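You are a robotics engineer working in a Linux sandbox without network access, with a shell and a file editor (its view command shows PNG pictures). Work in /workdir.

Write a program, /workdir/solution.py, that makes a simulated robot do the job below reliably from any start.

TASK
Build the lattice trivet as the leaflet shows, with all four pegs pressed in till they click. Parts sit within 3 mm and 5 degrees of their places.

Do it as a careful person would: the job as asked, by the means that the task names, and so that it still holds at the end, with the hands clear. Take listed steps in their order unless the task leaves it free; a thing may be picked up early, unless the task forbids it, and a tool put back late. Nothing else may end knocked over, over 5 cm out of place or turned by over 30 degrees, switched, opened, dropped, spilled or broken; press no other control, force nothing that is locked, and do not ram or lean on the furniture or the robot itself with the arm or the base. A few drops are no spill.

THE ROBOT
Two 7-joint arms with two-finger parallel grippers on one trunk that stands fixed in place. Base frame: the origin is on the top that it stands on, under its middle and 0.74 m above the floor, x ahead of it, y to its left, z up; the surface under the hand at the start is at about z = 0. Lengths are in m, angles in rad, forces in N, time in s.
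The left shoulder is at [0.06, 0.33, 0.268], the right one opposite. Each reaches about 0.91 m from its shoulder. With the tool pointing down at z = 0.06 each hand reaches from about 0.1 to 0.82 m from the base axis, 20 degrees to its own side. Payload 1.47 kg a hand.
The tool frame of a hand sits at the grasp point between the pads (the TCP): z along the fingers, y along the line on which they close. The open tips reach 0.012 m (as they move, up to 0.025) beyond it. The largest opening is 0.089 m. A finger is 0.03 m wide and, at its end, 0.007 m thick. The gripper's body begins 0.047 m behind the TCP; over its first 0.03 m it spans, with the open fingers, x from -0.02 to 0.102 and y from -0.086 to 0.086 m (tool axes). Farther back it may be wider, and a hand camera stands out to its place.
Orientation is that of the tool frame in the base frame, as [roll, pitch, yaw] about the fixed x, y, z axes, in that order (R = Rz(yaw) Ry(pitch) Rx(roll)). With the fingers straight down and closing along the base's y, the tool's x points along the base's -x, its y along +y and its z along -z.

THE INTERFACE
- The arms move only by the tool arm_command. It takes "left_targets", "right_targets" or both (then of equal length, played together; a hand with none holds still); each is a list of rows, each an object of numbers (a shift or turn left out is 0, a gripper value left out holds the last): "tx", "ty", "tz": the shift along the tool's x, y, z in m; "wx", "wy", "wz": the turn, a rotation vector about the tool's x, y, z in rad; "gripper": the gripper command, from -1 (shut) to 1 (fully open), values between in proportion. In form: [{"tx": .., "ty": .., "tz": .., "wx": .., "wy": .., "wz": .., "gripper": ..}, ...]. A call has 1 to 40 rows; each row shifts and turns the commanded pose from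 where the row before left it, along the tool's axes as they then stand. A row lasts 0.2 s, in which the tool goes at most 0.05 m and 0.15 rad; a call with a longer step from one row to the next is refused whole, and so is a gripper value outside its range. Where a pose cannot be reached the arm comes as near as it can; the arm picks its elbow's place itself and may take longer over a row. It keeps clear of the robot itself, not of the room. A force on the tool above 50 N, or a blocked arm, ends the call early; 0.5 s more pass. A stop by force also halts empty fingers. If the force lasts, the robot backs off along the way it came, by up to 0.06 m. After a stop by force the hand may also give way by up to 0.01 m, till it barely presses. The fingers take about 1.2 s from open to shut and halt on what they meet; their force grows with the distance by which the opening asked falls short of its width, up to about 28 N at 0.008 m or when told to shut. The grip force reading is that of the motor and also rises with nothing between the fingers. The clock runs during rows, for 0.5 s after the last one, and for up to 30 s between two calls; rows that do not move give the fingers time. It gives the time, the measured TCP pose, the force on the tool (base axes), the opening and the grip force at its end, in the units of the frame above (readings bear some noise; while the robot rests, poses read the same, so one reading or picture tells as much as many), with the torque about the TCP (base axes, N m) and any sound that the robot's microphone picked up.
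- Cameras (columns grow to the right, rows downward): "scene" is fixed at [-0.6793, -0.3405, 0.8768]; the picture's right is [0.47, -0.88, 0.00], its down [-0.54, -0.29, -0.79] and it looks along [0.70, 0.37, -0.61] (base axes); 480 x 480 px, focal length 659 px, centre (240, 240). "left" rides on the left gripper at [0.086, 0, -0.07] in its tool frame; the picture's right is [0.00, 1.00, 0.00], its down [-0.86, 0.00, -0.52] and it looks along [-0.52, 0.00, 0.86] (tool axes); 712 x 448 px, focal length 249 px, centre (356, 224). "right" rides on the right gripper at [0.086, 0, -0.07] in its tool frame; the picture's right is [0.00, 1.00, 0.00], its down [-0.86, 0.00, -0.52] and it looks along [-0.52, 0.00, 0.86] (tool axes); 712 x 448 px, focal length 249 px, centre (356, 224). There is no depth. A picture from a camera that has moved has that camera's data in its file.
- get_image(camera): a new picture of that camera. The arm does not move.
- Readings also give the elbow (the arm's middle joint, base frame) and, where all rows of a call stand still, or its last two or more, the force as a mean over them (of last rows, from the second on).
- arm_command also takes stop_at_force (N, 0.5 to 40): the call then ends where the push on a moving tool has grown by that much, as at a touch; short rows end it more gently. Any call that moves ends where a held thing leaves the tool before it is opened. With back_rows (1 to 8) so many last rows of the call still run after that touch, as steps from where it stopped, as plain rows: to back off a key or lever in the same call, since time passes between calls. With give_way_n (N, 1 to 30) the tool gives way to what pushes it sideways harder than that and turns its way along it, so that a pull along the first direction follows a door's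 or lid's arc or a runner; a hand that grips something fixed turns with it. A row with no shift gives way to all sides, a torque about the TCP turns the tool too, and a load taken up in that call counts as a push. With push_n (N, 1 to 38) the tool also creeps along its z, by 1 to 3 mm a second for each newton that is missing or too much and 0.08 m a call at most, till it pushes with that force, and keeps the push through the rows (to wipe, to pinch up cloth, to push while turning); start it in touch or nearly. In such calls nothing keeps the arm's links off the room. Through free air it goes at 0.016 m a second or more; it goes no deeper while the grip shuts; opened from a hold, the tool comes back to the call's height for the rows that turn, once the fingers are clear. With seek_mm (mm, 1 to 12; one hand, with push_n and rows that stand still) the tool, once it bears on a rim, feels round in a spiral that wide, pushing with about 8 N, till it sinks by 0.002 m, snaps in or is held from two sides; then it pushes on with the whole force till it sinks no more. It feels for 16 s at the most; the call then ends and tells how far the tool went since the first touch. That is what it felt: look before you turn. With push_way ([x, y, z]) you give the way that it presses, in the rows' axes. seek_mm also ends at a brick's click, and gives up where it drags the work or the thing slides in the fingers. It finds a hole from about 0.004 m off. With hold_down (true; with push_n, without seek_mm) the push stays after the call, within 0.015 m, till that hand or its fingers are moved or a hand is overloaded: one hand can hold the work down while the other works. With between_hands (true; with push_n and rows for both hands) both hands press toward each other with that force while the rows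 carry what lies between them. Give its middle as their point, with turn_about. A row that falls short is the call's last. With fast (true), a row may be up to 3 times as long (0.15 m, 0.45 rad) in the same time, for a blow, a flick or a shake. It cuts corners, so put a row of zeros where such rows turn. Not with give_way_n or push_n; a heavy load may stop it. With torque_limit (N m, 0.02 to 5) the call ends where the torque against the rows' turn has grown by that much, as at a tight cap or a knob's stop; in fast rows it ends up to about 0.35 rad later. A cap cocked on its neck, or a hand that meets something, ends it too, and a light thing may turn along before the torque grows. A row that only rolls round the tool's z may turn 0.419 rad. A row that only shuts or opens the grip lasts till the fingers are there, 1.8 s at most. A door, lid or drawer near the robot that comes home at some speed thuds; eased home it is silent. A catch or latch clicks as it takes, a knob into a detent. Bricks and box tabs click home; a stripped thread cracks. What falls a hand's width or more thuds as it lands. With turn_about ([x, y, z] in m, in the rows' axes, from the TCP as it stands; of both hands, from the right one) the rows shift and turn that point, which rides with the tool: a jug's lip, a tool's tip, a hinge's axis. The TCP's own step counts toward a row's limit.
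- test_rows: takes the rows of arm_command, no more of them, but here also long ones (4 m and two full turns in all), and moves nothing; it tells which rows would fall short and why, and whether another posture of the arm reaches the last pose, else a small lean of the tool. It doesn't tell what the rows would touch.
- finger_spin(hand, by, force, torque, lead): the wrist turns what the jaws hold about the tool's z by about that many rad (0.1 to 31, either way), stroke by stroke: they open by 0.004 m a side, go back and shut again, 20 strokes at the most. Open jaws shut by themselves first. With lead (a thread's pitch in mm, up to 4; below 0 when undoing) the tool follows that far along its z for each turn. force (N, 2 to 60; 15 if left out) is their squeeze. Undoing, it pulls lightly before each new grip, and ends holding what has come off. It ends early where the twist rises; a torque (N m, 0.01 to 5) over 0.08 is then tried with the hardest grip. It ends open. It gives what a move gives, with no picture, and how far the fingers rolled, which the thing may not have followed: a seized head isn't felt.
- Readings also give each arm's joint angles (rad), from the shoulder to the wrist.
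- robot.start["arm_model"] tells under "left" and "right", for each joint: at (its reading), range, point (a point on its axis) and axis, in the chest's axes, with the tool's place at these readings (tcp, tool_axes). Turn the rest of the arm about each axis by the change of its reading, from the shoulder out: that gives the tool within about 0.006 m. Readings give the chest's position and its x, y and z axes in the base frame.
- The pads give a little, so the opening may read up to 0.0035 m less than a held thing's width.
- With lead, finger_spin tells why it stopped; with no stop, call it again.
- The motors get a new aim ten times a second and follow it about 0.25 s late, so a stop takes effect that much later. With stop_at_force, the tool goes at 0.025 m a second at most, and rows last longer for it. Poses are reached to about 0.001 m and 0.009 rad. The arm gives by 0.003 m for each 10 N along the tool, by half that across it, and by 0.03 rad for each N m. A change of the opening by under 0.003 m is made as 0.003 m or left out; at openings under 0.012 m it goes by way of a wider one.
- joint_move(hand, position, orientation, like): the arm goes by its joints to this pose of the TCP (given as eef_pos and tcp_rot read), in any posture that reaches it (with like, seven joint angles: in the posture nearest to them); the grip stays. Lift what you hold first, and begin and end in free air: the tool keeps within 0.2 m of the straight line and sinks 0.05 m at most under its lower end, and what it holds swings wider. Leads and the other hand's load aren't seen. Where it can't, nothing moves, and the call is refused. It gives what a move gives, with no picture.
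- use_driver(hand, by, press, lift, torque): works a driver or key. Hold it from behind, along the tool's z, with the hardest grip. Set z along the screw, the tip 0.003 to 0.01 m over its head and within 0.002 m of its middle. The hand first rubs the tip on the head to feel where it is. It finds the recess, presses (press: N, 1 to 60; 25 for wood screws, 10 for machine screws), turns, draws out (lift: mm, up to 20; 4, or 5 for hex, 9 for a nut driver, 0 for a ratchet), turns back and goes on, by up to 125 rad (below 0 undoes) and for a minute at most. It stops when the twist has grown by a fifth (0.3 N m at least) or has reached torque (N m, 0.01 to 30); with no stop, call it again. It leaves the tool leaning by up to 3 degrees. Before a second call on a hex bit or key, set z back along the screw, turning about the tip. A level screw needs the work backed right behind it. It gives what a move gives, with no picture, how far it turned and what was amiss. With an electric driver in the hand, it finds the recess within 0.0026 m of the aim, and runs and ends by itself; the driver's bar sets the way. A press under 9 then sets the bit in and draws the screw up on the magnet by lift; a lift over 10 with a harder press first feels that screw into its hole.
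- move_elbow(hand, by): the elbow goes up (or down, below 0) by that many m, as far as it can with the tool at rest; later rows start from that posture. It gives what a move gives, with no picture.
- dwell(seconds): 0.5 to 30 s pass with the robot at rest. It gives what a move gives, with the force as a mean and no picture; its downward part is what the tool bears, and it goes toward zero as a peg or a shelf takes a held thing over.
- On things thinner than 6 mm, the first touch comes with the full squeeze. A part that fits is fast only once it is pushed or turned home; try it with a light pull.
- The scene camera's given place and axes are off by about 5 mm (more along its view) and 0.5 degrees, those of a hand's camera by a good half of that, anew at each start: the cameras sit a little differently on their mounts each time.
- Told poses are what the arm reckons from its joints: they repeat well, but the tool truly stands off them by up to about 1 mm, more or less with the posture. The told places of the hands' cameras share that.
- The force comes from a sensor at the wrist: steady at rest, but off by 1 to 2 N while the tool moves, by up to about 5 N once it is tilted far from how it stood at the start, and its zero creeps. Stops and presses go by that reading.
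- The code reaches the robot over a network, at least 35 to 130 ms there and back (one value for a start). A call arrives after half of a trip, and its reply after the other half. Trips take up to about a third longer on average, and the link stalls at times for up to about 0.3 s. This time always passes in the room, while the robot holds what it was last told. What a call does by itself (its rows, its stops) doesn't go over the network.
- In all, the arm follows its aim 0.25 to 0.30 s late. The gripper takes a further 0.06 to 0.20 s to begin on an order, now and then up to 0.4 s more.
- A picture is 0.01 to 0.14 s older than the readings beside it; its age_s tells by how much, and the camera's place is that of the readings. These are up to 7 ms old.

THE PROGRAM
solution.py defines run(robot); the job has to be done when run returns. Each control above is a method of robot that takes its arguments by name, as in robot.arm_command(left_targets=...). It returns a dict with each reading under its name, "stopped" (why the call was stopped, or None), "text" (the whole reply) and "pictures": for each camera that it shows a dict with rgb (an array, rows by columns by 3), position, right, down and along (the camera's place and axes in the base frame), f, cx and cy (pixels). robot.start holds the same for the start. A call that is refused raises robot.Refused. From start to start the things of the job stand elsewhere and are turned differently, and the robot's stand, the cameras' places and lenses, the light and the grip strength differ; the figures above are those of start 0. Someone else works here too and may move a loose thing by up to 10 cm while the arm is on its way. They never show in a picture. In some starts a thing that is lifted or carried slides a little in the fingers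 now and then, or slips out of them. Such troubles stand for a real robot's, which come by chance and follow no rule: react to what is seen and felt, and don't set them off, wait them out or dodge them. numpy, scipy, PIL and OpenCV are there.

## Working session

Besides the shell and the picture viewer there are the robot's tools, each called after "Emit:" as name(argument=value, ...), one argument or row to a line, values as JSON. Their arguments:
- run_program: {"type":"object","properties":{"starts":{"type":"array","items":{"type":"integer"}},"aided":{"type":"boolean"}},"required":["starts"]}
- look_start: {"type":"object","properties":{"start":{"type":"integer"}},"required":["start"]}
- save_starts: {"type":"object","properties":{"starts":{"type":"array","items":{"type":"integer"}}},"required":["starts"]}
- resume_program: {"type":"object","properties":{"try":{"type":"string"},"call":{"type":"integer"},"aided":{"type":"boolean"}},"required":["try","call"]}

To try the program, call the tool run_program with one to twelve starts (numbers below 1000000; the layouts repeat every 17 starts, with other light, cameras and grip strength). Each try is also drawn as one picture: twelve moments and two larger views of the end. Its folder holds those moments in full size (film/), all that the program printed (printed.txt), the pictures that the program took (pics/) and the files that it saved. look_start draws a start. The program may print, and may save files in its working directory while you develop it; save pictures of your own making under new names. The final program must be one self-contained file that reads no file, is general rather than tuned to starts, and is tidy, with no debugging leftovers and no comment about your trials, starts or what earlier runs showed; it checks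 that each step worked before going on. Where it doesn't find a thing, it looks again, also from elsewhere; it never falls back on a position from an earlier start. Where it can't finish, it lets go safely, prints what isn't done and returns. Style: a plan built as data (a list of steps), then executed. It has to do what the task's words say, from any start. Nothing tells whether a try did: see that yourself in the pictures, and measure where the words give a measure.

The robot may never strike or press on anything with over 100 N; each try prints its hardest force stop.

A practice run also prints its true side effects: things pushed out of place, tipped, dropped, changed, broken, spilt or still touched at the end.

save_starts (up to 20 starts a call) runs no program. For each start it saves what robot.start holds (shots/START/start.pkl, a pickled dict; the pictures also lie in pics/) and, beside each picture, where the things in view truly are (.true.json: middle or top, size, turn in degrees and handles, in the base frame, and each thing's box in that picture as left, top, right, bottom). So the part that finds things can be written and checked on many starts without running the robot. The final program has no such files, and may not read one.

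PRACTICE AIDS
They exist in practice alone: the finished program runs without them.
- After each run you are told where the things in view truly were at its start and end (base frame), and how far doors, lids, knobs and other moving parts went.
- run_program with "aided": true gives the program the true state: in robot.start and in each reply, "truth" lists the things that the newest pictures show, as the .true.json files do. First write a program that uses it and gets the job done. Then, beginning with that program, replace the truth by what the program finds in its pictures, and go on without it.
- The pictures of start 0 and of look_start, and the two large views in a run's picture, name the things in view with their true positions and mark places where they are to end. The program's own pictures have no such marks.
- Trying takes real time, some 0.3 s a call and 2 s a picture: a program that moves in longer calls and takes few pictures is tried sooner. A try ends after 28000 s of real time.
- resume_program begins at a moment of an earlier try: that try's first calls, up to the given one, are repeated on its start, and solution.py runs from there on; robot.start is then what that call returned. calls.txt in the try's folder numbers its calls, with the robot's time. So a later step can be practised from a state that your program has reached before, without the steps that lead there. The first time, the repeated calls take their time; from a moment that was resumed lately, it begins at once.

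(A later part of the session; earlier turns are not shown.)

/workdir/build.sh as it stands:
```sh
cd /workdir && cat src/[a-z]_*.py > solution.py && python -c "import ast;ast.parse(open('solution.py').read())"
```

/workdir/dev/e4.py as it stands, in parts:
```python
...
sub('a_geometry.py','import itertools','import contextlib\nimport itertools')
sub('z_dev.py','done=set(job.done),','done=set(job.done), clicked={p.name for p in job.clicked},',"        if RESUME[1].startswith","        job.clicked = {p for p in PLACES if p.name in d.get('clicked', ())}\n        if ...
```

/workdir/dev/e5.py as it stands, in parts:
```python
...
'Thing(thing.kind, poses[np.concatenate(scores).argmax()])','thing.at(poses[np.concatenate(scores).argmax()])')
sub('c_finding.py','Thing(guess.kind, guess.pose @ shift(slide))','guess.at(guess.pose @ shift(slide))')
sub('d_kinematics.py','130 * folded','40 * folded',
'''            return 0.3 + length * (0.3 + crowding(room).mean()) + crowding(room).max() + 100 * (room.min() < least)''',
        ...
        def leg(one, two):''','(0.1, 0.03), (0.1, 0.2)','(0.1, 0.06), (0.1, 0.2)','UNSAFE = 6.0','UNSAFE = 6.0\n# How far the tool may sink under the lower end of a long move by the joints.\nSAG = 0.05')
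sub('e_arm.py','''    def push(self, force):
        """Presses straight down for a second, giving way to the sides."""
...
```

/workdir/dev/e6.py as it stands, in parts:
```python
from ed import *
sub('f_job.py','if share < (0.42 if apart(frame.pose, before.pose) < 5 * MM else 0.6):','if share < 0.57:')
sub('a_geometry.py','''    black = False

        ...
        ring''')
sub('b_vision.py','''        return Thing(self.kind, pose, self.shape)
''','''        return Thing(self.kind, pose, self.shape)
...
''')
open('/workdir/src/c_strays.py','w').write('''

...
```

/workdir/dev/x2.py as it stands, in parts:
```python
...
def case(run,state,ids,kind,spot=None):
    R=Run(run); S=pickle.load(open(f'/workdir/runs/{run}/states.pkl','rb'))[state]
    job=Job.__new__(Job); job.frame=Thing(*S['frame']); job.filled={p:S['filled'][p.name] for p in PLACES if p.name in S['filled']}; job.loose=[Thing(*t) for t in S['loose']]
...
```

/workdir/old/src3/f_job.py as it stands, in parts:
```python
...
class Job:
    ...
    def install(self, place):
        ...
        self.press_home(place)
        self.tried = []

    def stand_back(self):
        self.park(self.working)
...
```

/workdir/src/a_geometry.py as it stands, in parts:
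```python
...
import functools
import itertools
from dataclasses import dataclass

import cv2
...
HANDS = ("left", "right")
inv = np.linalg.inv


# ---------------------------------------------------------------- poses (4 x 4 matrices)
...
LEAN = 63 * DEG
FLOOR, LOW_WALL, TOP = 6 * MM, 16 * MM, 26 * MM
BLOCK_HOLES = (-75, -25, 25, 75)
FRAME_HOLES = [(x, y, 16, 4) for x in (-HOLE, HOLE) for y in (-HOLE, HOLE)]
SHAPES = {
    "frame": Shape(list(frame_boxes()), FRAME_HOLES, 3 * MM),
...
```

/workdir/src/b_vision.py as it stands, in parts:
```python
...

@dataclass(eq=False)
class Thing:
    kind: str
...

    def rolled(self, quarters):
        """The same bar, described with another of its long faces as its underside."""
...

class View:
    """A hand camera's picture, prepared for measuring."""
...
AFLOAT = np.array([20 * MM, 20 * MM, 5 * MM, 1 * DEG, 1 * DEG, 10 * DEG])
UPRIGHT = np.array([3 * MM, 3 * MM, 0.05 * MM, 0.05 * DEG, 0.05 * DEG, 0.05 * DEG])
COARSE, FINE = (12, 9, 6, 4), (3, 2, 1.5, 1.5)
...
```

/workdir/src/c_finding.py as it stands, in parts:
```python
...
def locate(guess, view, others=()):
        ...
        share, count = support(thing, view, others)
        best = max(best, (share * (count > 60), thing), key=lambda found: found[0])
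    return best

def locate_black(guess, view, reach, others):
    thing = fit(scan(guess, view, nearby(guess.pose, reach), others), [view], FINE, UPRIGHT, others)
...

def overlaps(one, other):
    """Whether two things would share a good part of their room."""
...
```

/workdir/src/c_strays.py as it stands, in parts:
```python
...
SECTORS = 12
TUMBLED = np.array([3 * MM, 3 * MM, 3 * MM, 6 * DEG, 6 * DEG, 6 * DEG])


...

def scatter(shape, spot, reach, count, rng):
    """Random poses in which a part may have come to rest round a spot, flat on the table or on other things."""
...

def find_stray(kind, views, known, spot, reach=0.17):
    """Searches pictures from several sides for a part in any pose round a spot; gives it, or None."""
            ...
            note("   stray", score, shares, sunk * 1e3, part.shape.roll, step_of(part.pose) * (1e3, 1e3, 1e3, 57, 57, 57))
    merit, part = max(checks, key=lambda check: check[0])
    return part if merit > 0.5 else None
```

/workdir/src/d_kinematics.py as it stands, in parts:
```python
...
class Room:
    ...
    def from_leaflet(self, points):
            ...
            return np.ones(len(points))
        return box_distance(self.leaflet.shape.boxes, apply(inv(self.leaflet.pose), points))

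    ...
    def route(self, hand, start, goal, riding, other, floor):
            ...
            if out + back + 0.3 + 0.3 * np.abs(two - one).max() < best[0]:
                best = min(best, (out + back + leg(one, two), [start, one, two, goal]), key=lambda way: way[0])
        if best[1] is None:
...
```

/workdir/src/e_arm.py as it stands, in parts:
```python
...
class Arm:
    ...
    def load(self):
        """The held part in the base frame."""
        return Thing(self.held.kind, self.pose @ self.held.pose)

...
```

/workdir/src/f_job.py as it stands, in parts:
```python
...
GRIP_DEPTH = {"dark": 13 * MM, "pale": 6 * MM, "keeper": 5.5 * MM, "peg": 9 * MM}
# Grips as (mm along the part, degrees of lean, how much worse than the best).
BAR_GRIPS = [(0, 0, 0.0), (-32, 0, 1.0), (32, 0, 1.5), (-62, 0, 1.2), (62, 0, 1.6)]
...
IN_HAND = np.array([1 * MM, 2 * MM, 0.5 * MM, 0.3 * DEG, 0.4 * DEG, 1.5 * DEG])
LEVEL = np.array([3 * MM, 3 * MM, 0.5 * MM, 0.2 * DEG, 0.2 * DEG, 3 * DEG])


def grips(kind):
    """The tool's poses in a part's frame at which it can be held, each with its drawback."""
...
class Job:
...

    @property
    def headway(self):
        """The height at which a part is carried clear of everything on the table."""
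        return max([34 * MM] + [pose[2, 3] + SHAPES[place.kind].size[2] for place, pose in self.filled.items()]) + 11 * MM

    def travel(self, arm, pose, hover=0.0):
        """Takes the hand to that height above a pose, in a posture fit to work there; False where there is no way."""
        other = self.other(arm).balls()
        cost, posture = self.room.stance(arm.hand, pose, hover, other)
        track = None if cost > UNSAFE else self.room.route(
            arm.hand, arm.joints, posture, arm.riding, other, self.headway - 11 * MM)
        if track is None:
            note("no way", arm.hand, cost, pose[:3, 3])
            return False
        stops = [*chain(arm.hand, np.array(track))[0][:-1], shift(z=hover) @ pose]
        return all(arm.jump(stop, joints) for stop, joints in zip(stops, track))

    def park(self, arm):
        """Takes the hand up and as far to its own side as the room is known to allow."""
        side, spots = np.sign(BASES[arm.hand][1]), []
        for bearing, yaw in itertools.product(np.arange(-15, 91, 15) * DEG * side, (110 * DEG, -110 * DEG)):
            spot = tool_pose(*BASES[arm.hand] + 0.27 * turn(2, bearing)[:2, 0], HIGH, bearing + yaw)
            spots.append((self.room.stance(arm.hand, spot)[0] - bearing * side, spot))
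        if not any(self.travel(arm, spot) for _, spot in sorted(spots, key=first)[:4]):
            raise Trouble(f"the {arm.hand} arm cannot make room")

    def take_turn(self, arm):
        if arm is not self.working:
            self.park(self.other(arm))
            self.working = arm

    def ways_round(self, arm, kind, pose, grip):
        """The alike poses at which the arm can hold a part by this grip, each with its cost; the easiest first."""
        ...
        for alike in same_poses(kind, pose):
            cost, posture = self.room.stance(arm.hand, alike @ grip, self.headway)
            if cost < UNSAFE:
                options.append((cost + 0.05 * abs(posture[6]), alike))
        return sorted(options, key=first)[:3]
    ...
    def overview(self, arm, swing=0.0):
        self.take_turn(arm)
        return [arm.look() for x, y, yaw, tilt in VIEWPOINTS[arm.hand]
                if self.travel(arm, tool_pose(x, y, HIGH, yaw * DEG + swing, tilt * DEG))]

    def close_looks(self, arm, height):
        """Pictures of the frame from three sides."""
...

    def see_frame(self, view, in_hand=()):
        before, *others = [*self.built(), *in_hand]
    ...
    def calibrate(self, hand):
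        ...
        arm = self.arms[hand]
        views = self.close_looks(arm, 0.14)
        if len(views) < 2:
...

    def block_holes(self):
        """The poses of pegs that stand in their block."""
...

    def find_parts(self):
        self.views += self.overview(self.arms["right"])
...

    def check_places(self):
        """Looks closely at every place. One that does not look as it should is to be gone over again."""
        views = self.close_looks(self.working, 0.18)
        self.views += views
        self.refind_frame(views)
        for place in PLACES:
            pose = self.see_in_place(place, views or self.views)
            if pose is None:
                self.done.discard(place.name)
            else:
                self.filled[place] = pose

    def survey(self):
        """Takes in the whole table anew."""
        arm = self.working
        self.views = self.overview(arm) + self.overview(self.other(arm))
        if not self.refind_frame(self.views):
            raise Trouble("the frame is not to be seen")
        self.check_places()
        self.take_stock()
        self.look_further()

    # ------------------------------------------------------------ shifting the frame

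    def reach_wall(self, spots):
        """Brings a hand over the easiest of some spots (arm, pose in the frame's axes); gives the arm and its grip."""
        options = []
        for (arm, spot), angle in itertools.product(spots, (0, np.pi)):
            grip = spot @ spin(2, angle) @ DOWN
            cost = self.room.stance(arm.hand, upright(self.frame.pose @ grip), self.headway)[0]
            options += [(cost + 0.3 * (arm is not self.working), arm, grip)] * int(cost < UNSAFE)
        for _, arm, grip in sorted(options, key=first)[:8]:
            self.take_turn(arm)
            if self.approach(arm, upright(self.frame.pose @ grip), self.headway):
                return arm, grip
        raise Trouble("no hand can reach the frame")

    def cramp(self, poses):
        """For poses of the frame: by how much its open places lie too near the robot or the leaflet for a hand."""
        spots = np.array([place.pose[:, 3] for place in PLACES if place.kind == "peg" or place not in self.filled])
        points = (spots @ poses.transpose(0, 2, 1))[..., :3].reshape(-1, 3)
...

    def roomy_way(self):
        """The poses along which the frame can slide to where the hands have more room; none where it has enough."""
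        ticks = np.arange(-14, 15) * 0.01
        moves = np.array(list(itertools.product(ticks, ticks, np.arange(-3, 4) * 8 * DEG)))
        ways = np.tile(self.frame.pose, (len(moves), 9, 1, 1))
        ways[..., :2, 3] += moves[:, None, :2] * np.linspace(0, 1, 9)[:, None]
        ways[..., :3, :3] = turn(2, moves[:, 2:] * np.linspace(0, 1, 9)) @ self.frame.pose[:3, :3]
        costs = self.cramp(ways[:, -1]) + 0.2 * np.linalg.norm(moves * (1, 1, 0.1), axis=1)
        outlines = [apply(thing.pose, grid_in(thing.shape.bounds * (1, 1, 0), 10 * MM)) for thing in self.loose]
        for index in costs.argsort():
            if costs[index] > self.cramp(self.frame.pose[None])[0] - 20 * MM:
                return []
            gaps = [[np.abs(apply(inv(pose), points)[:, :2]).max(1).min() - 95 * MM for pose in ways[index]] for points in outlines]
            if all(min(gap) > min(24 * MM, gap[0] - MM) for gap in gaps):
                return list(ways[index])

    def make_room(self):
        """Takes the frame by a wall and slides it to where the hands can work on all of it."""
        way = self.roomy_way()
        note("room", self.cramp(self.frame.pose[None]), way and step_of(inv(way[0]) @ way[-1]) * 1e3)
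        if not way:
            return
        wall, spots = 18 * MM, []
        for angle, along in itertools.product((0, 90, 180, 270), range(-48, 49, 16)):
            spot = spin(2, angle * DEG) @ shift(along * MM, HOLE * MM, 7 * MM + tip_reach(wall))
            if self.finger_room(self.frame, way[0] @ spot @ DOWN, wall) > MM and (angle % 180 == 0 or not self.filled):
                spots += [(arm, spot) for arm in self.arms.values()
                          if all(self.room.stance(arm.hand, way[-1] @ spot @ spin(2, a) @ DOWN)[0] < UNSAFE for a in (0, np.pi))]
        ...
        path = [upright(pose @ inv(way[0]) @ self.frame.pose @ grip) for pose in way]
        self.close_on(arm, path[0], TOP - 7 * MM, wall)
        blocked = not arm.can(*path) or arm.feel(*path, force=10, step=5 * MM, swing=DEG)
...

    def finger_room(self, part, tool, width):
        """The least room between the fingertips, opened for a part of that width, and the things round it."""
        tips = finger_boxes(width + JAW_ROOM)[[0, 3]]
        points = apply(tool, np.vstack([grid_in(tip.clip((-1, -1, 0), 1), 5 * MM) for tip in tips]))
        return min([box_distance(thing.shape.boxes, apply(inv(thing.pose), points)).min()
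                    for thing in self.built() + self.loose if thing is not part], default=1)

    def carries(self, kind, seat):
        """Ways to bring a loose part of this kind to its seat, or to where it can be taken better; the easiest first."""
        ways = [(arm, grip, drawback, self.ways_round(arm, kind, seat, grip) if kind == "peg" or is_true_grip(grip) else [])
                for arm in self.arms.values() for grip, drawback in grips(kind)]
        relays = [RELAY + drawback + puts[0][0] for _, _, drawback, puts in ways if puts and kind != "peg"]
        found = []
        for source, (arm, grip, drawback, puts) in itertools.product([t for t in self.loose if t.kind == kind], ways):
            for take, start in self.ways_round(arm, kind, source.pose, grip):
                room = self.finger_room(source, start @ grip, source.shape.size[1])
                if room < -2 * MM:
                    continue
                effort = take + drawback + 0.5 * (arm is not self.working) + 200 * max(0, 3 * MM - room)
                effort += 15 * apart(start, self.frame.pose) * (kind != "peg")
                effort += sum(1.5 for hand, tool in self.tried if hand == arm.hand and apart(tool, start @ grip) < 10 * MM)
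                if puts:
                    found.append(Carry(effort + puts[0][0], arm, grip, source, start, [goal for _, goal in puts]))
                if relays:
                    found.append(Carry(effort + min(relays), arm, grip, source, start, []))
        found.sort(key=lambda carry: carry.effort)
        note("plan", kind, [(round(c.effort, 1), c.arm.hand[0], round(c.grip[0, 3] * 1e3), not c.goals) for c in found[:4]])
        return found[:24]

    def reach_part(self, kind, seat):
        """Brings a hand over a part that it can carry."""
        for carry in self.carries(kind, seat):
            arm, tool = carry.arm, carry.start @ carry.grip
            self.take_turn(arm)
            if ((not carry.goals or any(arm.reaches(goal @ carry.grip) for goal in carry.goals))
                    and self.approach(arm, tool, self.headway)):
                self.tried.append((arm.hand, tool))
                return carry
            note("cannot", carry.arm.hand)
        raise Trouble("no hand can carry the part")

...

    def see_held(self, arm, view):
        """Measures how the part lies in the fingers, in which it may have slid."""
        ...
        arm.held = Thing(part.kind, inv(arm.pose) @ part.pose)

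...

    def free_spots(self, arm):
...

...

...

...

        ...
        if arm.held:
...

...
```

View /workdir/dev/z.png

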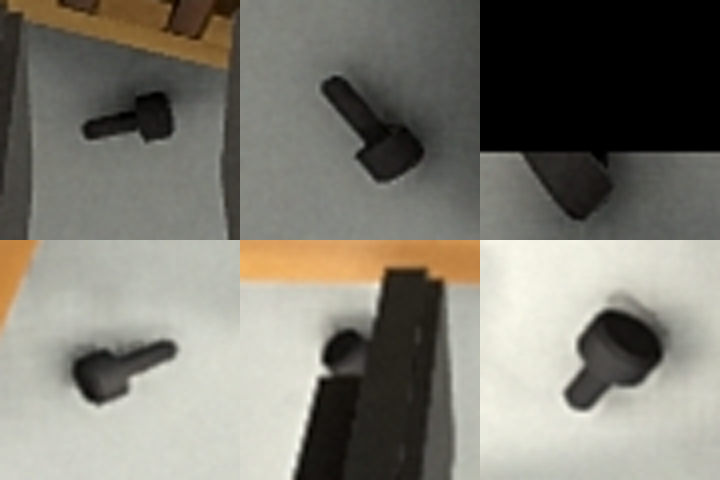

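```bash
cd /workdir/dev && cat > e30.py <<'E'
from ed import *
sub('a_geometry.py',
'''FLOOR, LOW_WALL, TOP = 6 * MM, 16 * MM, 26 * MM
''','''FLOOR, LOW_WALL, TOP = 6 * MM, 16 * MM, 26 * MM
PEG_HEAD, PEG_IN_BLOCK = 24.5 * MM, 4 * MM
PEG_LYING = shift(z=2.6 * MM) @ spin(1, 77 * DEG)
''')
span('b_vision.py','    def rolled(self, quarters):','class View:','''    @property
    def middle(self):
        return apply(self.pose, self.shape.bounds.mean(0))

    @property
    def top(self):
        return apply(self.pose, corners(self.shape.bounds))[:, 2].max()

    @property
    def astray(self):
        """Whether a loose part lies otherwise than it came: rolled over, tilted or on top of something."""
        raised = self.pose[2, 3] - PEG_IN_BLOCK * (self.kind == "peg")
        return self.shape.roll > 0 or self.pose[2, 2] < np.cos(3 * DEG) or abs(raised) > 4.5 * MM

    def distance(self, points):
        return box_distance(self.shape.boxes, apply(inv(self.pose), points))

    def rolled(self, quarters):
        """The same bar, described with another of its long faces as its underside."""
        shape = ROLLED[self.kind][(self.shape.roll + quarters) % len(ROLLED[self.kind])]
        move = shift(z=self.shape.size[2] / 2) @ spin(0, -quarters * np.pi / 2) @ shift(z=-shape.size[2] / 2)
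        return Thing(self.kind, self.pose @ move, shape)

    def righted(self):
        """The same part, described with its y axis as level as can be; a bar's z axis points up, a peg's x axis down."""
        if self.kind == "peg":
            return self.at(self.pose @ spin(2, np.arctan2(-self.pose[2, 1], -self.pose[2, 0])))
        return max(map(self.rolled, range(4)), key=lambda bar: bar.pose[2, 2])


''')
sub('b_vision.py','''UPRIGHT = np.array(''','''LEVEL = np.array([3 * MM, 3 * MM, 0.5 * MM, 0.2 * DEG, 0.2 * DEG, 3 * DEG])
IN_HAND = np.array([1 * MM, 2 * MM, 0.5 * MM, 0.3 * DEG, 0.4 * DEG, 1.5 * DEG])
TUMBLED = np.array([3 * MM, 3 * MM, 3 * MM, 6 * DEG, 6 * DEG, 6 * DEG])
UPRIGHT = np.array(''')
span('c_finding.py','def locate_black(','def overlaps(','''def locate_near(guess, view, reach, others, slack=UPRIGHT):
    """Fits a thing that is known but for a small level shift; gives the fit's support and the thing."""
    thing = fit(scan(guess, view, nearby(guess.pose, reach), others), [view], FINE, slack, others)
    share, count = support(thing, view, others)
    return share * (count > 20), thing


def locate_peg(pose, view, reach):
    """Fits a peg that stands in the block."""
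    return locate_near(Thing("peg", pose), view, reach, [Thing("block", at_height(pose, 0))])


def locate_part(guess, view, others):
    """Fits a loose part from close by, and tells which way over a slat lies; gives the support and the part."""
    if guess.kind == "peg":
        return locate_near(guess, view, 12 * MM, others, TUMBLED / 4) if guess.astray else locate_peg(guess.pose, view, 12 * MM)
    checks = []
    for shape in (guess.shape, guess.rolled(2).shape):
        part = Thing(guess.kind, guess.pose, shape)
        if guess.astray:
            share, part = locate_near(part, view, 5 * MM, others, TUMBLED / 4)
        else:
            share, part = locate(part, view, others)
            part = fit(part.at(at_height(part.pose, 0)), [view], FINE, LEVEL, others)
        checks.append((share - 0.1 * (shape.roll == 2), part))
    note("rolls", [(round(float(c[0]), 2), c[1].shape.roll) for c in checks])
    return max(checks, key=first)


''')
sub('a_geometry.py','''inv = np.linalg.inv
''','''inv = np.linalg.inv
first = operator.itemgetter(0)
''','import itertools\n','import itertools\nimport operator\n')
sub('c_finding.py','key=lambda found: found[0]','key=first','key=lambda check: check[0]','key=first')
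sub('d_kinematics.py','key=lambda way: way[0]','key=first',
 'return box_distance(self.leaflet.shape.boxes, apply(inv(self.leaflet.pose), points))','return self.leaflet.distance(points)')
sub('c_strays.py','TUMBLED = np.array([3 * MM, 3 * MM, 3 * MM, 6 * DEG, 6 * DEG, 6 * DEG])\n',
'''# Two points (mm) between which each part is solid.
CORES = {"dark": ((-80, 0, 7), (80, 0, 7)), "pale": ((-74, 0, 13), (74, 0, 13)),
         "keeper": ((-80, 0, 5), (80, 0, 5)), "peg": ((0, 0, 22), (0, 0, 28))}
''')
span('c_strays.py','def find_stray(',None,'''class Search:
    """Pictures from several sides, prepared for finding a part of one kind in any pose among the known things."""

    def __init__(self, kind, views, known):
        self.kind, self.shape, self.views, self.known = kind, SHAPES[kind], views, known
        self.core = np.linspace(*CORES[kind], 6) * MM
        chosen = np.linspace(0, len(self.shape.points) - 1, 70).astype(int)
        self.points, self.tangents = self.shape.points[chosen], self.shape.tangents[chosen]
        self.seen = [[fit(thing, [view], FINE, AFLOAT / 5, [other for other in known if other is not thing])
                      for thing in known] for view in views]
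        self.edges = [fresh_edges(view, seen) for view, seen in zip(views, self.seen)]
        self.colours = []
        for view in views:
            dark = np.clip(2.5 - 3 * view.shade / np.median(view.shade[view.clear]), 0, 1)
            self.colours.append(np.where(view.clear, dark * (1 - view.wood) if self.shape.black else view.wood, 0.6))

    def colour_match(self, poses):
        return sum(colour[cells(view, pixels_at(view, poses, self.core))].mean(1) for view, colour in zip(self.views, self.colours))

    def match(self, poses):
        total = self.colour_match(poses) / 3
        for view, edges in zip(self.views, self.edges):
            pixels = pixels_at(view, poses, self.points)
            along = pixels_at(view, poses, self.points + self.tangents * MM) - pixels
            total += edges[(sector(-along[..., 1], along[..., 0]), *cells(view, pixels))].mean(1)
        return total

    def guesses(self, spot, reach):
        """The likeliest different poses round a spot, from many random ones that are then improved by trial."""
        rng, poses = np.random.default_rng(0), []
        for _ in range(int(4 + reach / (5 * MM))):
            batch = scatter(self.shape, spot, reach, 50000, rng)
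            batch = batch[np.argsort(-self.colour_match(batch))[:2000]]
            poses.append(batch[np.argsort(-self.match(batch))[:12]])
        poses = np.concatenate(poses)
        scores = self.match(poses)
        for size in np.geomspace(2.5 * MM, 0.4 * MM, 150):
            trials = jostle(self.shape, poses, size, rng)
            gains = self.match(trials) - scores
            poses[gains > 0], scores = trials[gains > 0], scores + gains.clip(min=0)
        parts = []
        for pose in poses[np.argsort(-scores)]:
            part = Thing(self.kind, pose).righted()
            outline = apply(pose, self.points)
            if len(parts) < 10 and all(other.distance(outline).max() > 4 * MM for other in parts):
                parts.append(part)
        return [fit(part, self.views, FINE, TUMBLED, self.known).righted() for part in parts]

    def merit(self, part):
        """How well the pictures bear a part out, less if it would float or sink into something."""
        shares = sorted(presence(fit(part, [view], FINE[1:], TUMBLED / 5, seen), view, seen) for view, seen in zip(self.views, self.seen))
        points = apply(part.pose, np.vstack([part.shape.points, *part.shape.hulls()]))
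        gap = min([points[:, 2].min()] + [thing.distance(points).min() for thing in self.known])
        note("   stray", np.round(shares, 2), gap * 1e3, part.shape.roll, part.middle * 1e3, np.arccos(part.pose[2, 2]) / DEG, yaw_of(part.pose) / DEG)
        return 0.7 * np.mean(shares[-2:]) + 0.3 * np.mean(shares) - 40 * max(0, abs(gap) - 2 * MM)
''')
sub('c_strays.py','def scatter(','''def cells(view, pixels):
    """The rows and columns of pixels."""
    return tuple(np.rint(pixels).clip(0, view.size - 1).astype(int).transpose(2, 0, 1)[::-1])


def scatter(''')
sub('e_arm.py','return Thing(self.held.kind, self.pose @ self.held.pose)','return self.held.at(self.pose @ self.held.pose)')

J='f_job.py'
span(J,'# Grips as (mm','@dataclass(eq=False)\nclass Place','''# Grips as (mm to the side, degrees of lean, how much worse than the best).
BAR_GRIPS = [(along, lean, drawback + abs(lean) / 6) for lean in (0, -20, 20)
             for along, drawback in ((0, 0.0), (-32, 1.0), (32, 1.5), (-62, 1.2), (62, 1.6))]
PEG_GRIPS = [(0, 0, 0.0), (0, 20, 1.5), (0, -20, 1.5)]
LYING_GRIPS = [(-10, -25, 0.0), (-10, -35, 0.3), (-10, -45, 1.5), (0, -80, 4.0), (-10, -80, 4.2), (10, -80, 4.2)]
JAW_ROOM = 8 * MM
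RELAY = 2.0
ROOMY = 0.225


def is_lying(kind, pose):
    return kind == "peg" and pose[2, 2] < 0.7


def grips(part):
    """The tool's poses in a part's frame at which it can be held, each with its drawback."""
    _, width, height = part.shape.size
    if part.kind == "peg":
        return [(shift(z=PEG_HEAD) @ spin(1, lean * DEG) @ shift(aside * MM, 0, tip_reach(width) - 3.5 * MM) @ DOWN, drawback)
                for aside, lean, drawback in (LYING_GRIPS if is_lying(part.kind, part.pose) else PEG_GRIPS)]
    height -= min(GRIP_DEPTH[part.kind], 6 * MM if part.astray else 1)
    return [(shift(along * MM, 0, max(height, 2 * MM + abs(lean) * MM / 4)) @ spin(1, lean * DEG) @ shift(z=tip_reach(width)) @ DOWN,
             drawback) for along, lean, drawback in BAR_GRIPS]


def is_true_grip(held):
    """Whether a part (in the tool's frame) is so held that it can be measured well enough to be put in."""
    grip = inv(held.pose)
    return held.kind == "peg" or held.shape.roll == 0 and abs(grip[0, 3]) < 40 * MM and abs(grip[0, 2]) < 2.5 * DEG


def same_poses(kind, pose):
    """The poses that a part's symmetry makes alike for the hand."""
    return [pose @ spin(2, angle * DEG) for angle in range(0, 360, 360 if is_lying(kind, pose) else 45 if kind == "peg" else 180)]


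''')
sub(J,'''        return max([34 * MM] + [pose[2, 3] + SHAPES[place.kind].size[2] for place, pose in self.filled.items()]) + 11 * MM
''','''        tops = [Thing(place.kind, pose).top for place, pose in self.filled.items()] + [part.top for part in self.loose if part.astray]
        return max([34 * MM] + tops) + 11 * MM
''','''            cost, posture = self.room.stance(arm.hand, alike @ grip, self.headway)
            if cost < UNSAFE:
''','''            cost, posture = self.room.stance(arm.hand, alike @ grip, self.headway)
            if cost < UNSAFE and self.body_room(alike @ grip) > 2 * MM:
''','''    def ways_round(self''','''    def body_room(self, tool):
        """The least room between the gripper's body and what lies on the table."""
        centres, radii = apply(tool, GRIPPER[1:, :3]), GRIPPER[1:, 3]
        return (np.min([centres[:, 2]] + [thing.distance(centres) for thing in self.built() + self.loose], axis=0) - radii).min()

    def ways_round(self''')
span(J,'    def close_looks(','    def see_frame(','''    def close_looks(self, arm, spot, height):
        """Pictures of a spot from three sides."""
        self.take_turn(arm)
        spot = spot[:2]
        for centre, least in [(np.zeros(2), 0.18)] + [(base, 0.26) for base in BASES.values()]:
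            spot = centre + (spot - centre) * max(1, least / np.linalg.norm(spot - centre))
        home = np.arctan2(*(BASES[arm.hand] - spot)[::-1])
        return [arm.look() for swing in (-80, 0, 80) if self.travel(arm, tool_pose(*spot, height, home + swing * DEG))]

    def inspect(self, spot, height):
        """Close pictures of a spot, by whichever hand can get there."""
        views = self.close_looks(self.working, spot, height)
        if len(views) < 3:
            views += self.close_looks(self.other(self.working), spot, height)
        self.views += views
        return views

''')
sub(J,'self.close_looks(arm, 0.14)','self.close_looks(arm, self.frame.middle, 0.14)')
span(J,'    def block_holes(','    def find_parts(','''    def free_holes(self):
        """The poses in which further pegs could stand in their block."""
        poses = [block.pose @ shift(x * MM, 0, PEG_IN_BLOCK) for block in self.loose if block.kind == "block" for x in BLOCK_HOLES]
        return [pose for pose in poses if all(apart(pose, peg.pose) > 10 * MM for peg in self.loose if peg.kind == "peg")]

    def take_stock(self):
        """Lists the loose parts that the pictures show, beside those known to have gone astray."""
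        self.loose = [part for part in self.loose if part.astray]
        wanted = {kind: count for kind, count in self.missing().items() if kind != "peg"}
        self.loose += find_wood(self.views, wanted, self.built() + self.loose)
        for pose in self.free_holes():
            share, peg = locate_peg(pose, best_views(Thing("peg", pose), self.views)[0], 8 * MM)
            self.loose += [peg] * int(share > 0.6)
        for thing in self.loose:
            self.room.open_up(thing.pose)
        note("found", self.room.leaflet is not None, self.missing(), [t.kind for t in self.loose if t.astray])

''')
span(J,'    def check_places(','    # ------------------------------------------------------------ shifting','''    def check_places(self):
        """Looks closely at the parts that were put in. One that does not look as it should is to be gone over again."""
        views = self.inspect(self.frame.middle, 0.18)
        self.refind_frame(views)
        for place in list(self.filled):
            pose = self.see_in_place(place, views or self.views)
            if pose is None:
                self.done.discard(place.name)
            else:
                self.filled[place] = pose

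    def place_of(self, part):
        """The open place in which a part sits, or nearly so, or None."""
        for place in PLACES:
            off = inv(self.frame.pose @ place.pose) @ part.pose
            aside, above, askew = {"keeper": (10, 3, 7), "peg": (3, 18, 180)}.get(part.kind, (3, 3, 3))
            if (place.kind == part.kind and place not in self.filled and part.shape.roll == 0 and off[2, 2] > 0.99
                    and np.abs(off[:2, 3]).max() < aside * MM and off[2, 3] < above * MM
                    and np.arcsin(abs(off[1, 0])) < askew * DEG):
                return place
        return None

    def hunt(self, kind, spot):
        """Searches round a spot for a part in any pose, first from above and then from close by; gives it, or None."""
        for height, reach, least in ((0.18, 0.16, 0.4), (self.headway + 0.055, 0.025, 0.5)):
            views = self.inspect(spot, height)
            if len(views) < 2:
                return None
            search = Search(kind, views, [thing for thing in self.built() + self.loose if apart(thing.pose, shift(*spot)) < reach + 0.2])
            near = [place for place in PLACES if place.kind == kind and place not in self.filled
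                    and apart(self.frame.pose @ place.pose, shift(*spot)) < reach]
            seated = [Thing(kind, self.frame.pose @ pose) for pose in (self.see_in_place(place, views) for place in near) if pose is not None]
            merit, part = max([(search.merit(part), part) for part in search.guesses(spot[:2], reach) + seated], key=first)
            note("hunt", kind, merit, part.shape.roll, part.middle * 1e3, np.arccos(part.pose[2, 2]) / DEG, spy(part, views[0]))
            if merit < least:
                return None
            spot = part.middle
        return part

    def find_missing(self, spot):
        for kind, count in self.missing().items():
            for _ in range(count * (kind != "block")):
                if not (part := self.hunt(kind, spot)):
                    break
                if place := self.place_of(part):
                    self.filled[place] = inv(self.frame.pose) @ part.pose
                else:
                    self.loose.append(part)

    def survey(self, spot):
        """Takes in the whole table anew. What is missing is sought first where the trouble was."""
        arm = self.working
        self.views = self.overview(arm) + self.overview(self.other(arm))
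        if not self.refind_frame(self.views):
            raise Trouble("the frame is not to be seen")
        self.check_places()
        self.find_missing(spot)
        self.take_stock()
        self.look_further()
        grid = [np.array([x, y]) for x in (0.15, 0.38, 0.6) for y in (-0.2, 0.03, 0.26, 0.5)]
        for other in [self.frame.middle] + sorted(grid, key=lambda other: np.linalg.norm(other - spot[:2])):
            self.find_missing(other)

''')
span(J,'    def roomy_way(','        wall, spots = 18','''    def roomy_way(self):
        """The poses along which the frame can slide to where the hands have more room, and the bars in that way."""
        ticks = np.arange(-14, 15) * 0.01
        moves = np.array(list(itertools.product(ticks, ticks, np.arange(-3, 4) * 8 * DEG)))
        ways = np.tile(self.frame.pose, (len(moves), 9, 1, 1))
        ways[..., :2, 3] += moves[:, None, :2] * np.linspace(0, 1, 9)[:, None]
        ways[..., :3, :3] = turn(2, moves[:, 2:] * np.linspace(0, 1, 9)) @ self.frame.pose[:3, :3]
        costs = self.cramp(ways[:, -1]) + 0.2 * np.linalg.norm(moves * (1, 1, 0.1), axis=1)
        outlines = [apply(thing.pose, grid_in(thing.shape.bounds * (1, 1, 0), 10 * MM)) for thing in self.loose]
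        best = (self.cramp(self.frame.pose[None])[0] - 20 * MM, [], [])
        for index in costs.argsort():
            if costs[index] < best[0]:
                gaps = [[np.abs(apply(back, points)[:, :2]).max(1).min() - 95 * MM for back in inv(ways[index])] for points in outlines]
                things = [thing for thing, gap in zip(self.loose, gaps) if min(gap) < min(24 * MM, gap[0] - MM)]
                cost = costs[index] + sum(0.025 if thing.kind in ROLLED else np.inf for thing in things)
                best = min(best, (cost, list(ways[index]), things), key=first)
        return best[1:]

    def make_room(self):
        """Takes the frame by a wall and slides it to where the hands can work on all of it."""
        way, bars = self.roomy_way()
        note("room", self.cramp(self.frame.pose[None]), way and step_of(inv(way[0]) @ way[-1]) * 1e3, len(bars))
        if not way:
            return
        for bar in bars:
            self.set_aside(bar, [self.frame.at(pose) for pose in way])
''')
span(J,'    def finger_room(','    def see_held(','''    def finger_room(self, part, tool, width):
        """The least room between the fingertips, opened for a part of that width, and the things round it."""
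        tips = finger_boxes(width + JAW_ROOM)[[0, 3]]
        points = apply(tool, np.vstack([grid_in(tip.clip((-1, -1, 0), 1), 5 * MM) for tip in tips]))
        return min([points[:, 2].min() + MM] + [thing.distance(points).min() for thing in self.built() + self.loose if thing is not part])

    def doubt(self, arm, tool):
        """The drawback of working once more at a pose where this step has met trouble."""
        return sum(1.5 for hand, pose in self.tried if hand == arm.hand and np.abs(pose - tool).max() < 20 * MM)

    def takes(self, source):
        """Ways to pick a loose part up and put it on a free spot."""
        for arm, (grip, drawback) in itertools.product(self.arms.values(), grips(source)):
            for cost, start in self.ways_round(arm, source.kind, source.pose, grip):
                room = self.finger_room(source, start @ grip, source.shape.size[1])
                effort = cost + drawback + 0.5 * (arm is not self.working) + 200 * max(0, 3 * MM - room)
                if room > -2 * MM:
                    yield Carry(effort + self.doubt(arm, start @ grip), arm, grip, source, start, [])

    def carries(self, kind, seat):
        """Ways to bring a loose part of this kind to its seat, or to where it can be taken better."""
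        puts = {}
        for arm, (grip, drawback) in itertools.product(self.arms.values(), grips(Thing(kind, np.eye(4)))):
            if is_true_grip(Thing(kind, inv(grip))) and (ways := self.ways_round(arm, kind, seat, grip)):
                puts[arm.hand, grip.tobytes()] = (ways[0][0] + self.doubt(arm, ways[0][1] @ grip), drawback, [goal for _, goal in ways])
        for carry in [carry for source in self.loose if source.kind == kind for carry in self.takes(source)]:
            effort = carry.effort + 15 * apart(carry.start, self.frame.pose) * (kind != "peg")
            if put := puts.get((carry.arm.hand, carry.grip.tobytes())):
                yield replace(carry, effort=effort + put[0], goals=put[2])
            if puts and kind != "peg":
                yield replace(carry, effort=effort + RELAY + min(cost + drawback for cost, drawback, _ in puts.values()))

    def reach_part(self, carries):
        """Brings a hand over a part by the easiest of some carries that it can make; gives that one."""
        carries = sorted(carries, key=lambda carry: carry.effort)
        note("plan", [(round(c.effort, 1), c.arm.hand[0], round(c.grip[0, 3] * 1e3), round(np.arcsin(c.grip[0, 2]) / DEG), not c.goals) for c in carries[:4]])
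        for carry in carries[:40]:
            arm, tool = carry.arm, carry.start @ carry.grip
            self.take_turn(arm)
            if ((not carry.goals or any(arm.reaches(goal @ carry.grip) for goal in carry.goals))
                    and self.approach(arm, tool, self.headway)):
                self.tried.append((arm.hand, tool))
                return carry
            note("cannot", carry.arm.hand)
        raise Trouble("no hand can carry the part")

    def close_on(self, arm, tool, depth, width):
        """Brings the open fingers in by that depth along a part's sides, and shuts them on it."""
        arm.move(tool @ shift(z=-depth - 5 * MM))
        arm.settle()
        if arm.feel(tool, force=4.0, step=4 * MM):
            raise Trouble("the fingers met something beside the part")
        arm.grip(0)
        note("grip", arm.gap * 1e3, step_of(inv(tool) @ arm.pose) * 1e3)
        if abs(arm.gap - width) > 3 * MM:
            raise Trouble("the fingers did not close on the part")

    def pick(self, carry):
        """Takes the part and lifts it."""
        arm, source, lift = carry.arm, carry.source, self.headway
        self.loose = [thing for thing in self.loose if thing is not source]
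        width = source.shape.size[1]
        arm.grip(width + JAW_ROOM)
        share, part = locate_part(source.at(carry.start), arm.look(), self.built())
        note("see", part.kind, share, step_of(inv(carry.start) @ part.pose) * 1e3, part.pose[2, 3] * 1e3)
        if share < (0.45 if source.astray else 0.6):
            raise Trouble("the part is not where it was")
        tool = (part.pose if source.astray else upright(part.pose)) @ carry.grip
        arm.move(at_height(tool, arm.aim[2, 3]))
        self.close_on(arm, tool, GRIP_DEPTH[part.kind], width)
        held = inv(arm.pose) @ part.pose
        arm.held = part.at(shift(y=-held[1, 3]) @ held)
        arm.move(shift(z=lift) @ arm.aim, step=0.015)
        self.see_held(arm, arm.look())

''')
sub(J,'''        self.close_on(arm, path[0], TOP''','''        arm.move(at_height(path[0], arm.aim[2, 3]))
        self.close_on(arm, path[0], TOP''',
'arm.held = Thing(part.kind, inv(arm.pose) @ part.pose)','arm.held = part.at(inv(arm.pose) @ part.pose)')
span(J,'    def free_spots(','    # ------------------------------------------------------------ placing','''    # ------------------------------------------------------------ setting aside

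    def free_spots(self, arm, taken):
        """Poses in which the held part could lie on the table, the best for taking it up again first."""
        rest = arm.held.at(PEG_LYING if arm.held.kind == "peg" else np.eye(4))
        outline = apply(rest.pose, grid_in(rest.shape.bounds * (1, 1, 0), 20 * MM))
        spots = []
        for x, y, yaw in itertools.product(np.arange(0.14, 0.6, 0.03), np.arange(-0.2, 0.5, 0.03),
                                           range(0, 360 if rest.kind == "peg" else 180, 30)):
            spot = flat(x, y, 0, yaw * DEG)
            room = min(box_distance(thing.shape.bounds[None], apply(inv(thing.pose) @ spot, outline)).min()
                       for thing in [self.frame, *self.loose, *taken])
            if room > 25 * MM and self.room.on_table(apply(spot, outline)):
                spots.append((max(abs(apart(spot, shift(*base)) - 0.42) for base in BASES.values()) - min(room, 0.05), spot @ rest.pose))
        options = []
        for drawback, spot in sorted(spots, key=first)[:30]:
            for hand, grip in ((arm, inv(arm.held.pose)), (self.other(arm), grips(rest)[0][0])):
                drawback += min([cost for cost, _ in self.ways_round(hand, rest.kind, spot, grip)], default=UNSAFE)
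            options.append((drawback, spot))
        return [spot for _, spot in sorted(options, key=first)]

    def put_away(self, arm, taken=()):
        """Puts the held part on a free spot of the table, or a peg that can be stood up back into its block."""
        into_block = arm.held.kind == "peg" and arm.held.pose[2, 2] < -0.5
        for spot in (self.free_holes() if into_block else self.free_spots(arm, taken))[:8]:
            spot = self.visit(arm, arm.held.kind, spot, inv(arm.held.pose))
            if spot is not None:
                view = arm.look()
                self.see_held(arm, view)
                if into_block:
                    spot = self.see_block(view, arm.load()) @ spot
                tool = spot @ inv(arm.held.pose)
                arm.move(at_height(tool, arm.aim[2, 3]), shift(z=20 * MM) @ tool, step=0.015)
                arm.settle()
                arm.feel(shift(z=-2 * MM) @ tool, force=2.0)
                note("put away", step_of(inv(spot) @ arm.load().pose) * 1e3, arm.force)
                if into_block and arm.load().pose[2, 3] > spot[2, 3] + 11 * MM:
                    arm.push(8, seek=True)
                    note("sought", step_of(inv(spot) @ arm.load().pose) * 1e3, arm.force, arm.text[-200:])
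                    if arm.load().pose[2, 3] > spot[2, 3] + 11 * MM:
                        raise Trouble("the peg does not go into its block")
                self.loose.append(arm.held.at(spot))
                self.let_go(arm)
                return arm.rise(self.headway)
        raise Trouble("there is no free spot for the part")

    def see_block(self, view, load):
        """Measures the block anew; gives the move by which it and its pegs turned out to be off."""
        block = next(thing for thing in self.loose if thing.kind == "block")
        pegs = [peg for peg in self.loose if peg.kind == "peg" and not peg.astray]
        share, seen = locate(block, view, [load, *pegs, *self.built()])
        move = upright(seen.pose) @ inv(upright(block.pose))
        note("block", share, step_of(inv(block.pose) @ seen.pose) * 1e3)
        if share < 0.5:
            raise Trouble("the block is not where it was")
        for thing in [block, *pegs]:
            thing.pose = move @ thing.pose
        return move

    def meetings(self, giver):
        """Ways to pass the held bar on a quarter turn nearer to upright: the giver's pose, the turn and the taker's grip."""
        taker, held, options = self.other(giver), giver.held, []
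        holds_at = apply(inv(held.pose), np.array([0, 0, tip_reach(giver.gap)]))[0]
        for quarters in [quarters for quarters in (1, -1) if held.rolled(quarters).shape.roll != 2]:
            turned = held.rolled(quarters)
            ends = [way @ grip for grip, _ in grips(turned)[:5] for way in same_poses(held.kind, np.eye(4))]
            ends = sorted([grip for grip in ends if abs(grip[0, 3] - holds_at) > 56 * MM], key=lambda grip: abs(grip[0, 3]))[:2]
            for x, y, yaw in itertools.product((0.28, 0.36, 0.44), np.arange(-0.2, 0.21, 0.1), range(0, 360, 30)):
                bar = flat(x, y, self.headway + 30 * MM, yaw * DEG) @ spin(0, quarters * np.pi / 4)
                meeting = bar @ inv(held.pose)
                cost = self.room.stance(giver.hand, meeting)[0] + 5 * max(0, 0.2 - apart(bar, self.frame.pose))
                if cost < UNSAFE and self.room.from_leaflet(apply(bar, held.shape.points)).min() > 0.03:
                    options += [(cost + self.room.stance(taker.hand, meeting @ turned.pose @ grip @ shift(z=-0.04))[0],
                                 meeting, quarters, grip) for grip in ends]
        note("meet", [round(float(o[0]), 1) for o in sorted(options, key=first)[:8]])
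        return [option[1:] for option in sorted(options, key=first)[:8]]

    def hand_over(self, giver):
        """Passes the held bar to the other hand, which takes it by its other two long faces."""
        taker = self.other(giver)
        for meeting, quarters, grip in self.meetings(giver):
            tool = meeting @ giver.held.rolled(quarters).pose @ grip
            if self.travel(giver, meeting) and self.travel(taker, tool @ shift(z=-0.09)) and taker.can(tool):
                break
            self.park(taker)
        else:
            raise Trouble("the hands cannot meet")
        try:
            self.see_held(giver, giver.look())
            bar = giver.load().rolled(quarters)
            taker.grip(bar.shape.size[1] + 2 * JAW_ROOM)
            taker.look()
            self.close_on(taker, bar.pose @ grip, 15 * MM, bar.shape.size[1])
            taker.held, giver.held, self.working = bar.at(inv(taker.pose) @ bar.pose), None, taker
        finally:
            idle = self.other(self.working)
            idle.grip(36 * MM)
            idle.move(idle.aim @ shift(z=-0.07), step=0.015)
            self.park(idle)
        self.see_held(taker, taker.look())

    def relay(self, taken=()):
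        """Turns the held part upright and puts it where it can be taken up well."""
        while self.working.held.shape.roll:
            self.hand_over(self.working)
        self.put_away(self.working, taken)

    def set_aside(self, part, taken=()):
        self.pick(self.reach_part(self.takes(part)))
        self.relay(taken)

    def clear_up(self):
        """Brings the parts that have fallen back into order, the uppermost first."""
        for _ in range(6):
            strays = [part for part in self.loose if part.astray]
            if not strays:
                return
            self.set_aside(max(strays, key=lambda part: part.top))
        raise Trouble("a fallen part cannot be stood up")

''')
sub(J,'if arm.held.kind != "peg" and not is_true_grip(inv(arm.held.pose)):','if not is_true_grip(arm.held):',
'''        arm.feel(tool(-0.3, 18.5 if dark else 4), force=8)
        height = (inv(seat) @ arm.load().pose)[2, 3]
        note("entered", touched, height * 1e3, arm.force)
        return height < (4 * MM if dark else rim)
''','''        for along in (-0.3,) if dark else (-0.3, -1, 0.4, -1.7, 1.1):
            if along != -0.3:
                arm.move(tool(along, -1))
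                arm.settle()
            arm.feel(tool(along, 18.5 if dark else 4), force=8)
            height = (inv(seat) @ arm.load().pose)[2, 3]
            note("entered", touched, height * 1e3, arm.force)
            if height < (4 if dark else 8.7) * MM:
                return True
        return False
''','share, hole = locate_hole(seat @ shift(z=TOP - FLOOR), view, [arm.load()])','share, hole = locate_near(Thing("hole", seat @ shift(z=TOP - FLOOR)), view, 9 * MM, [arm.load()])',
'''            wanted = bool(self.working.held) and self.working.held.kind == place.kind
            if not self.working.held:
                carry = self.reach_part(place.kind, self.frame.pose @ place.pose)
                self.pick(carry)
                wanted = bool(carry.goals)
            arm = self.working
            for _ in range(2 * wanted):
                goal = self.visit(arm, place.kind, self.frame.pose @ place.pose, inv(arm.held.pose))
                if goal is None:
                    break
''','''            carry = self.reach_part(self.carries(place.kind, self.frame.pose @ place.pose))
            self.pick(carry)
            arm = self.working
            for _ in range(2 if carry.goals and not arm.held.shape.roll else 0):
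                goal = self.visit(arm, place.kind, self.frame.pose @ place.pose, inv(arm.held.pose))
                if goal is None:
                    break
                self.tried.append((arm.hand, goal @ carry.grip))
''','''            self.put_away(arm)
        raise Trouble("the part does not go in")''','''            self.relay()
        raise Trouble("the part does not go in")''',
'''        arm.look()
        self.back_off()
''','''        spot = apply(arm.pose, np.array([0, 0, tip_reach(arm.gap)]))
        self.back_off()
''','self.survey()','self.survey(spot)',
'''        self.done -= {name for''','''        self.done.discard("clear up")
        self.done -= {name for''',
'''    ("make room for the slats"''','''    ("clear up", Job.clear_up, ()),
    ("make room for the slats"''')
sub('a_geometry.py','from dataclasses import dataclass','from dataclasses import dataclass, replace')
sub('z_dev.py','T = lambda t: t and (t.kind, t.pose)','T = lambda t: t and (t.kind, t.pose, t.shape.roll)','T = lambda t: t and Thing(*t);','T = lambda t: t and Thing(t[0], t[1], ROLLED[t[0]][t[2]] if t[2:] and t[2] else None);')
E
python e30.py && cd .. && sh build.sh && grep -n "def first" -A2 src/f_job.py
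```

```text
(no output)
```

```bash
cd /workdir/dev && cat > e31.py <<'E'
from ed import *
J='f_job.py'
sub(J,'if hand == arm.hand and np.abs(pose - tool).max() < 20 * MM)','if hand == arm.hand and apart(pose, tool) < 12 * MM and np.allclose(pose, tool, atol=0.2))',
'''                    self.let_go(arm)
                    return arm.rise(self.headway + 5''','''                    self.tried = []
                    self.let_go(arm)
                    return arm.rise(self.headway + 5''',
'''            job.tried = []
''','''            troubles = [step for step in troubles if step != name]
''')
s=open('/workdir/src/z_dev.py').read()
s=s.replace('''def run(robot):
''','''CHAOS = None
_pick = Job.pick
_RNG = []
def _chaos_pick(job, carry):
    _pick(job, carry)
    if not CHAOS or carry.source.astray: return
    if not _RNG: _RNG.append(np.random.default_rng(int(abs(job.frame.pose[0, 3]) * 1e7)))
    rng, arm = _RNG[0], carry.arm
    if isinstance(CHAOS, list):
        if CHAOS[0] is None or CHAOS[0][0] != carry.source.kind: return
        _, u, roll, side = CHAOS.pop(0); CHAOS.append(None)
    else:
        if rng.random() > CHAOS.get(carry.source.kind, 0) or not carry.goals: return
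        u, roll, side = rng.uniform(0, 1.1), rng.uniform(-30, 30), rng.normal() * 0.01
    goal = carry.goals[0] if carry.goals else job.frame.pose
    way = [carry.start @ twist(step_of(inv(carry.start) @ goal) * min(u, 1))][0] @ shift(0, side)
    way = upright(at_height(way, 0))
    if job.travel(arm, way @ inv(arm.held.pose), job.headway + 0.004):
        arm.move(arm.aim @ shift(z=0.025) @ spin(0, roll * DEG) @ shift(z=-0.025))
    note("CHAOS", carry.source.kind, u, roll, arm.load().middle * 1e3)
    arm.grip(arm.gap + 0.012); arm.grip(0)
    raise Trouble("chaos")
Job.pick = _chaos_pick
def run(robot):
''')
open('/workdir/src/z_dev.py','w').write(s)
E
python e31.py; cat > res.sh <<'E'
#!/bin/sh
# usage: res.sh RUN "step name" [chaos] -> builds solution.py resuming at that step, prints the call number
cd /workdir; d=$(ls -d /workdir/runs/$1 /workdir/runs/$1* 2>/dev/null | head -1); sh build.sh
python - "$d" "$2" "${3:-None}" <<'PY'
import sys,pickle
d,n,c=sys.argv[1:]; s=open('solution.py').read().replace("CHAOS = None",f"CHAOS = {c}")
if n!='-':
    s=s.replace("RESUME = None",f"RESUME = ({d+'/states.pkl'!r}, {n!r})"); print(d.split('/')[-1], pickle.load(open(d+'/states.pkl','rb'))[n]['call'])
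open('solution.py','w').write(s)
PY
E
cd /workdir; python - <<'E'
import pickle,glob,numpy as np
z=[]
for f in glob.glob('runs/02[89]*/states.pkl'):
    for k,s in pickle.load(open(f,'rb')).items():
        if k.startswith('make room for the slats'):
            z+=[(t[0],t[1][2,3]*1e3,np.degrees(np.arccos(min(1,t[1][2,2])))) for t in s['loose']]
for kind in ('dark','pale','keeper','block','peg'):
    a=np.array([x[1:] for x in z if x[0]==kind]); print(kind,a.min(0).round(1),a.max(0).round(1))
E
python - <<'E'
import re
s=open('/workdir/src/z_dev.py').read()
s=s.replace("def dev_step(job, name):\n","STOP = None\ndef dev_step(job, name):\n    if name == STOP: raise SystemError('stop')\n")
open('/workdir/src/z_dev.py','w').write(s)
s=open('/workdir/dev/res.sh').read()
s=s.replace('"${3:-None}"','"${3:-None}" "${4:-}"').replace("d,n,c=","d,n,c,stop=").replace('f"CHAOS = {c}")','f"CHAOS = {c}").replace("STOP = None",f"STOP = {stop!r}")')
open('/workdir/dev/res.sh','w').write(s)
E
sh dev/res.sh 029_start11 "lay dark slat 2" '[("dark",0.3,35,0)]' "lay dark slat 3"
```

```text
dark [-2.   0.1] [0.1 0.4]
pale [-1.1  0. ] [1.  0.2]
keeper [-2.1  0. ] [0.2 0.1]
block [-0.6  0. ] [1.3 0.3]
peg [3.4 0. ] [5.3 0.3]
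029_start11 107
```

Emit:
resume_program(
  try="029_start11",
  call=107,
  aided=true,
)

```text
start 11: the program ran to its end; ended at 858 s after 479 calls; force stops 0; side effects: none; picture: runs/030_start11/film.png
truly, at the start (base frame, m): trivet frame middle [0.301, 0.151, 0.013], turned -136.0 degrees; dark slat middle [0.413, 0.247, 0.01], turned -49.0 degrees; pale slat middle [0.204, 0.056, 0.01], turned -35.0 degrees; dark slat middle [0.393, 0.338, 0.01], turned -49.0 degrees; pale slat middle [0.217, -0.038, 0.01], turned -40.0 degrees; dark slat middle [0.553, 0.213, 0.01], turned -18.0 degrees; pale slat middle [0.177, -0.074, 0.01], turned -42.0 degrees; dark slat middle [0.532, 0.323, 0.01], turned -45.0 degrees; pale slat middle [0.131, -0.07, 0.01], turned -44.0 degrees; keeper bar middle [0.598, 0.356, 0.005], turned -25.0 degrees; keeper bar middle [0.163, -0.166, 0.005], turned -43.0 degrees; black peg middle [0.455, 0.081, 0.019], turned -136.0 degrees; black peg middle [0.42, 0.046, 0.019], turned -136.0 degrees; black peg middle [0.384, 0.011, 0.019], turned -136.0 degrees; black peg middle [0.348, -0.023, 0.019], turned -136.0 degrees; lattice trivet leaflet middle [0.574, -0.06, 0.133], turned -138.0 degrees
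truly, at the end (base frame, m): trivet frame middle [0.302, 0.152, 0.013], turned -136.0 degrees; dark slat middle [0.335, 0.118, 0.016], turned -136.0 degrees; pale slat middle [0.204, 0.056, 0.01], turned -35.0 degrees; dark slat middle [0.35, 0.311, 0.005], turned 150.0 degrees; pale slat middle [0.217, -0.038, 0.01], turned -40.0 degrees; dark slat middle [0.553, 0.213, 0.01], turned -18.0 degrees; pale slat middle [0.177, -0.074, 0.01], turned -42.0 degrees; dark slat middle [0.532, 0.323, 0.01], turned -45.0 degrees; pale slat middle [0.131, -0.07, 0.01], turned -44.0 degrees; keeper bar middle [0.598, 0.356, 0.005], turned -25.0 degrees; keeper bar middle [0.163, -0.166, 0.005], turned -43.0 degrees; black peg middle [0.455, 0.081, 0.019], turned -136.0 degrees; black peg middle [0.42, 0.046, 0.019], turned -136.0 degrees; black peg middle [0.384, 0.011, 0.019], turned -136.0 degrees; black peg middle [0.348, -0.023, 0.019], turned -136.0 degrees; lattice trivet leaflet middle [0.574, -0.06, 0.133], turned -138.0 degrees
lay dark slat 2: chaos
clear up: the hands cannot meet
clear up: the hands cannot meet
clear up: the hands cannot meet
clear up: the hands cannot meet
clear up: the hands cannot meet
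Not done: clear up, make room for the slats, lay dark slat 2, lay dark slat 3, lay dark slat 4, lay pale slat 1, lay pale slat 2, lay pale slat 3, make room for the pegs, lay pale slat 4, lay keeper 1, lay keeper 2, start peg 1, start peg 2, start peg 3, start peg 4, press in peg 1, press in peg 2, press in peg 3, press in peg 4, check the trivet, stand back
real 790 views 72
```

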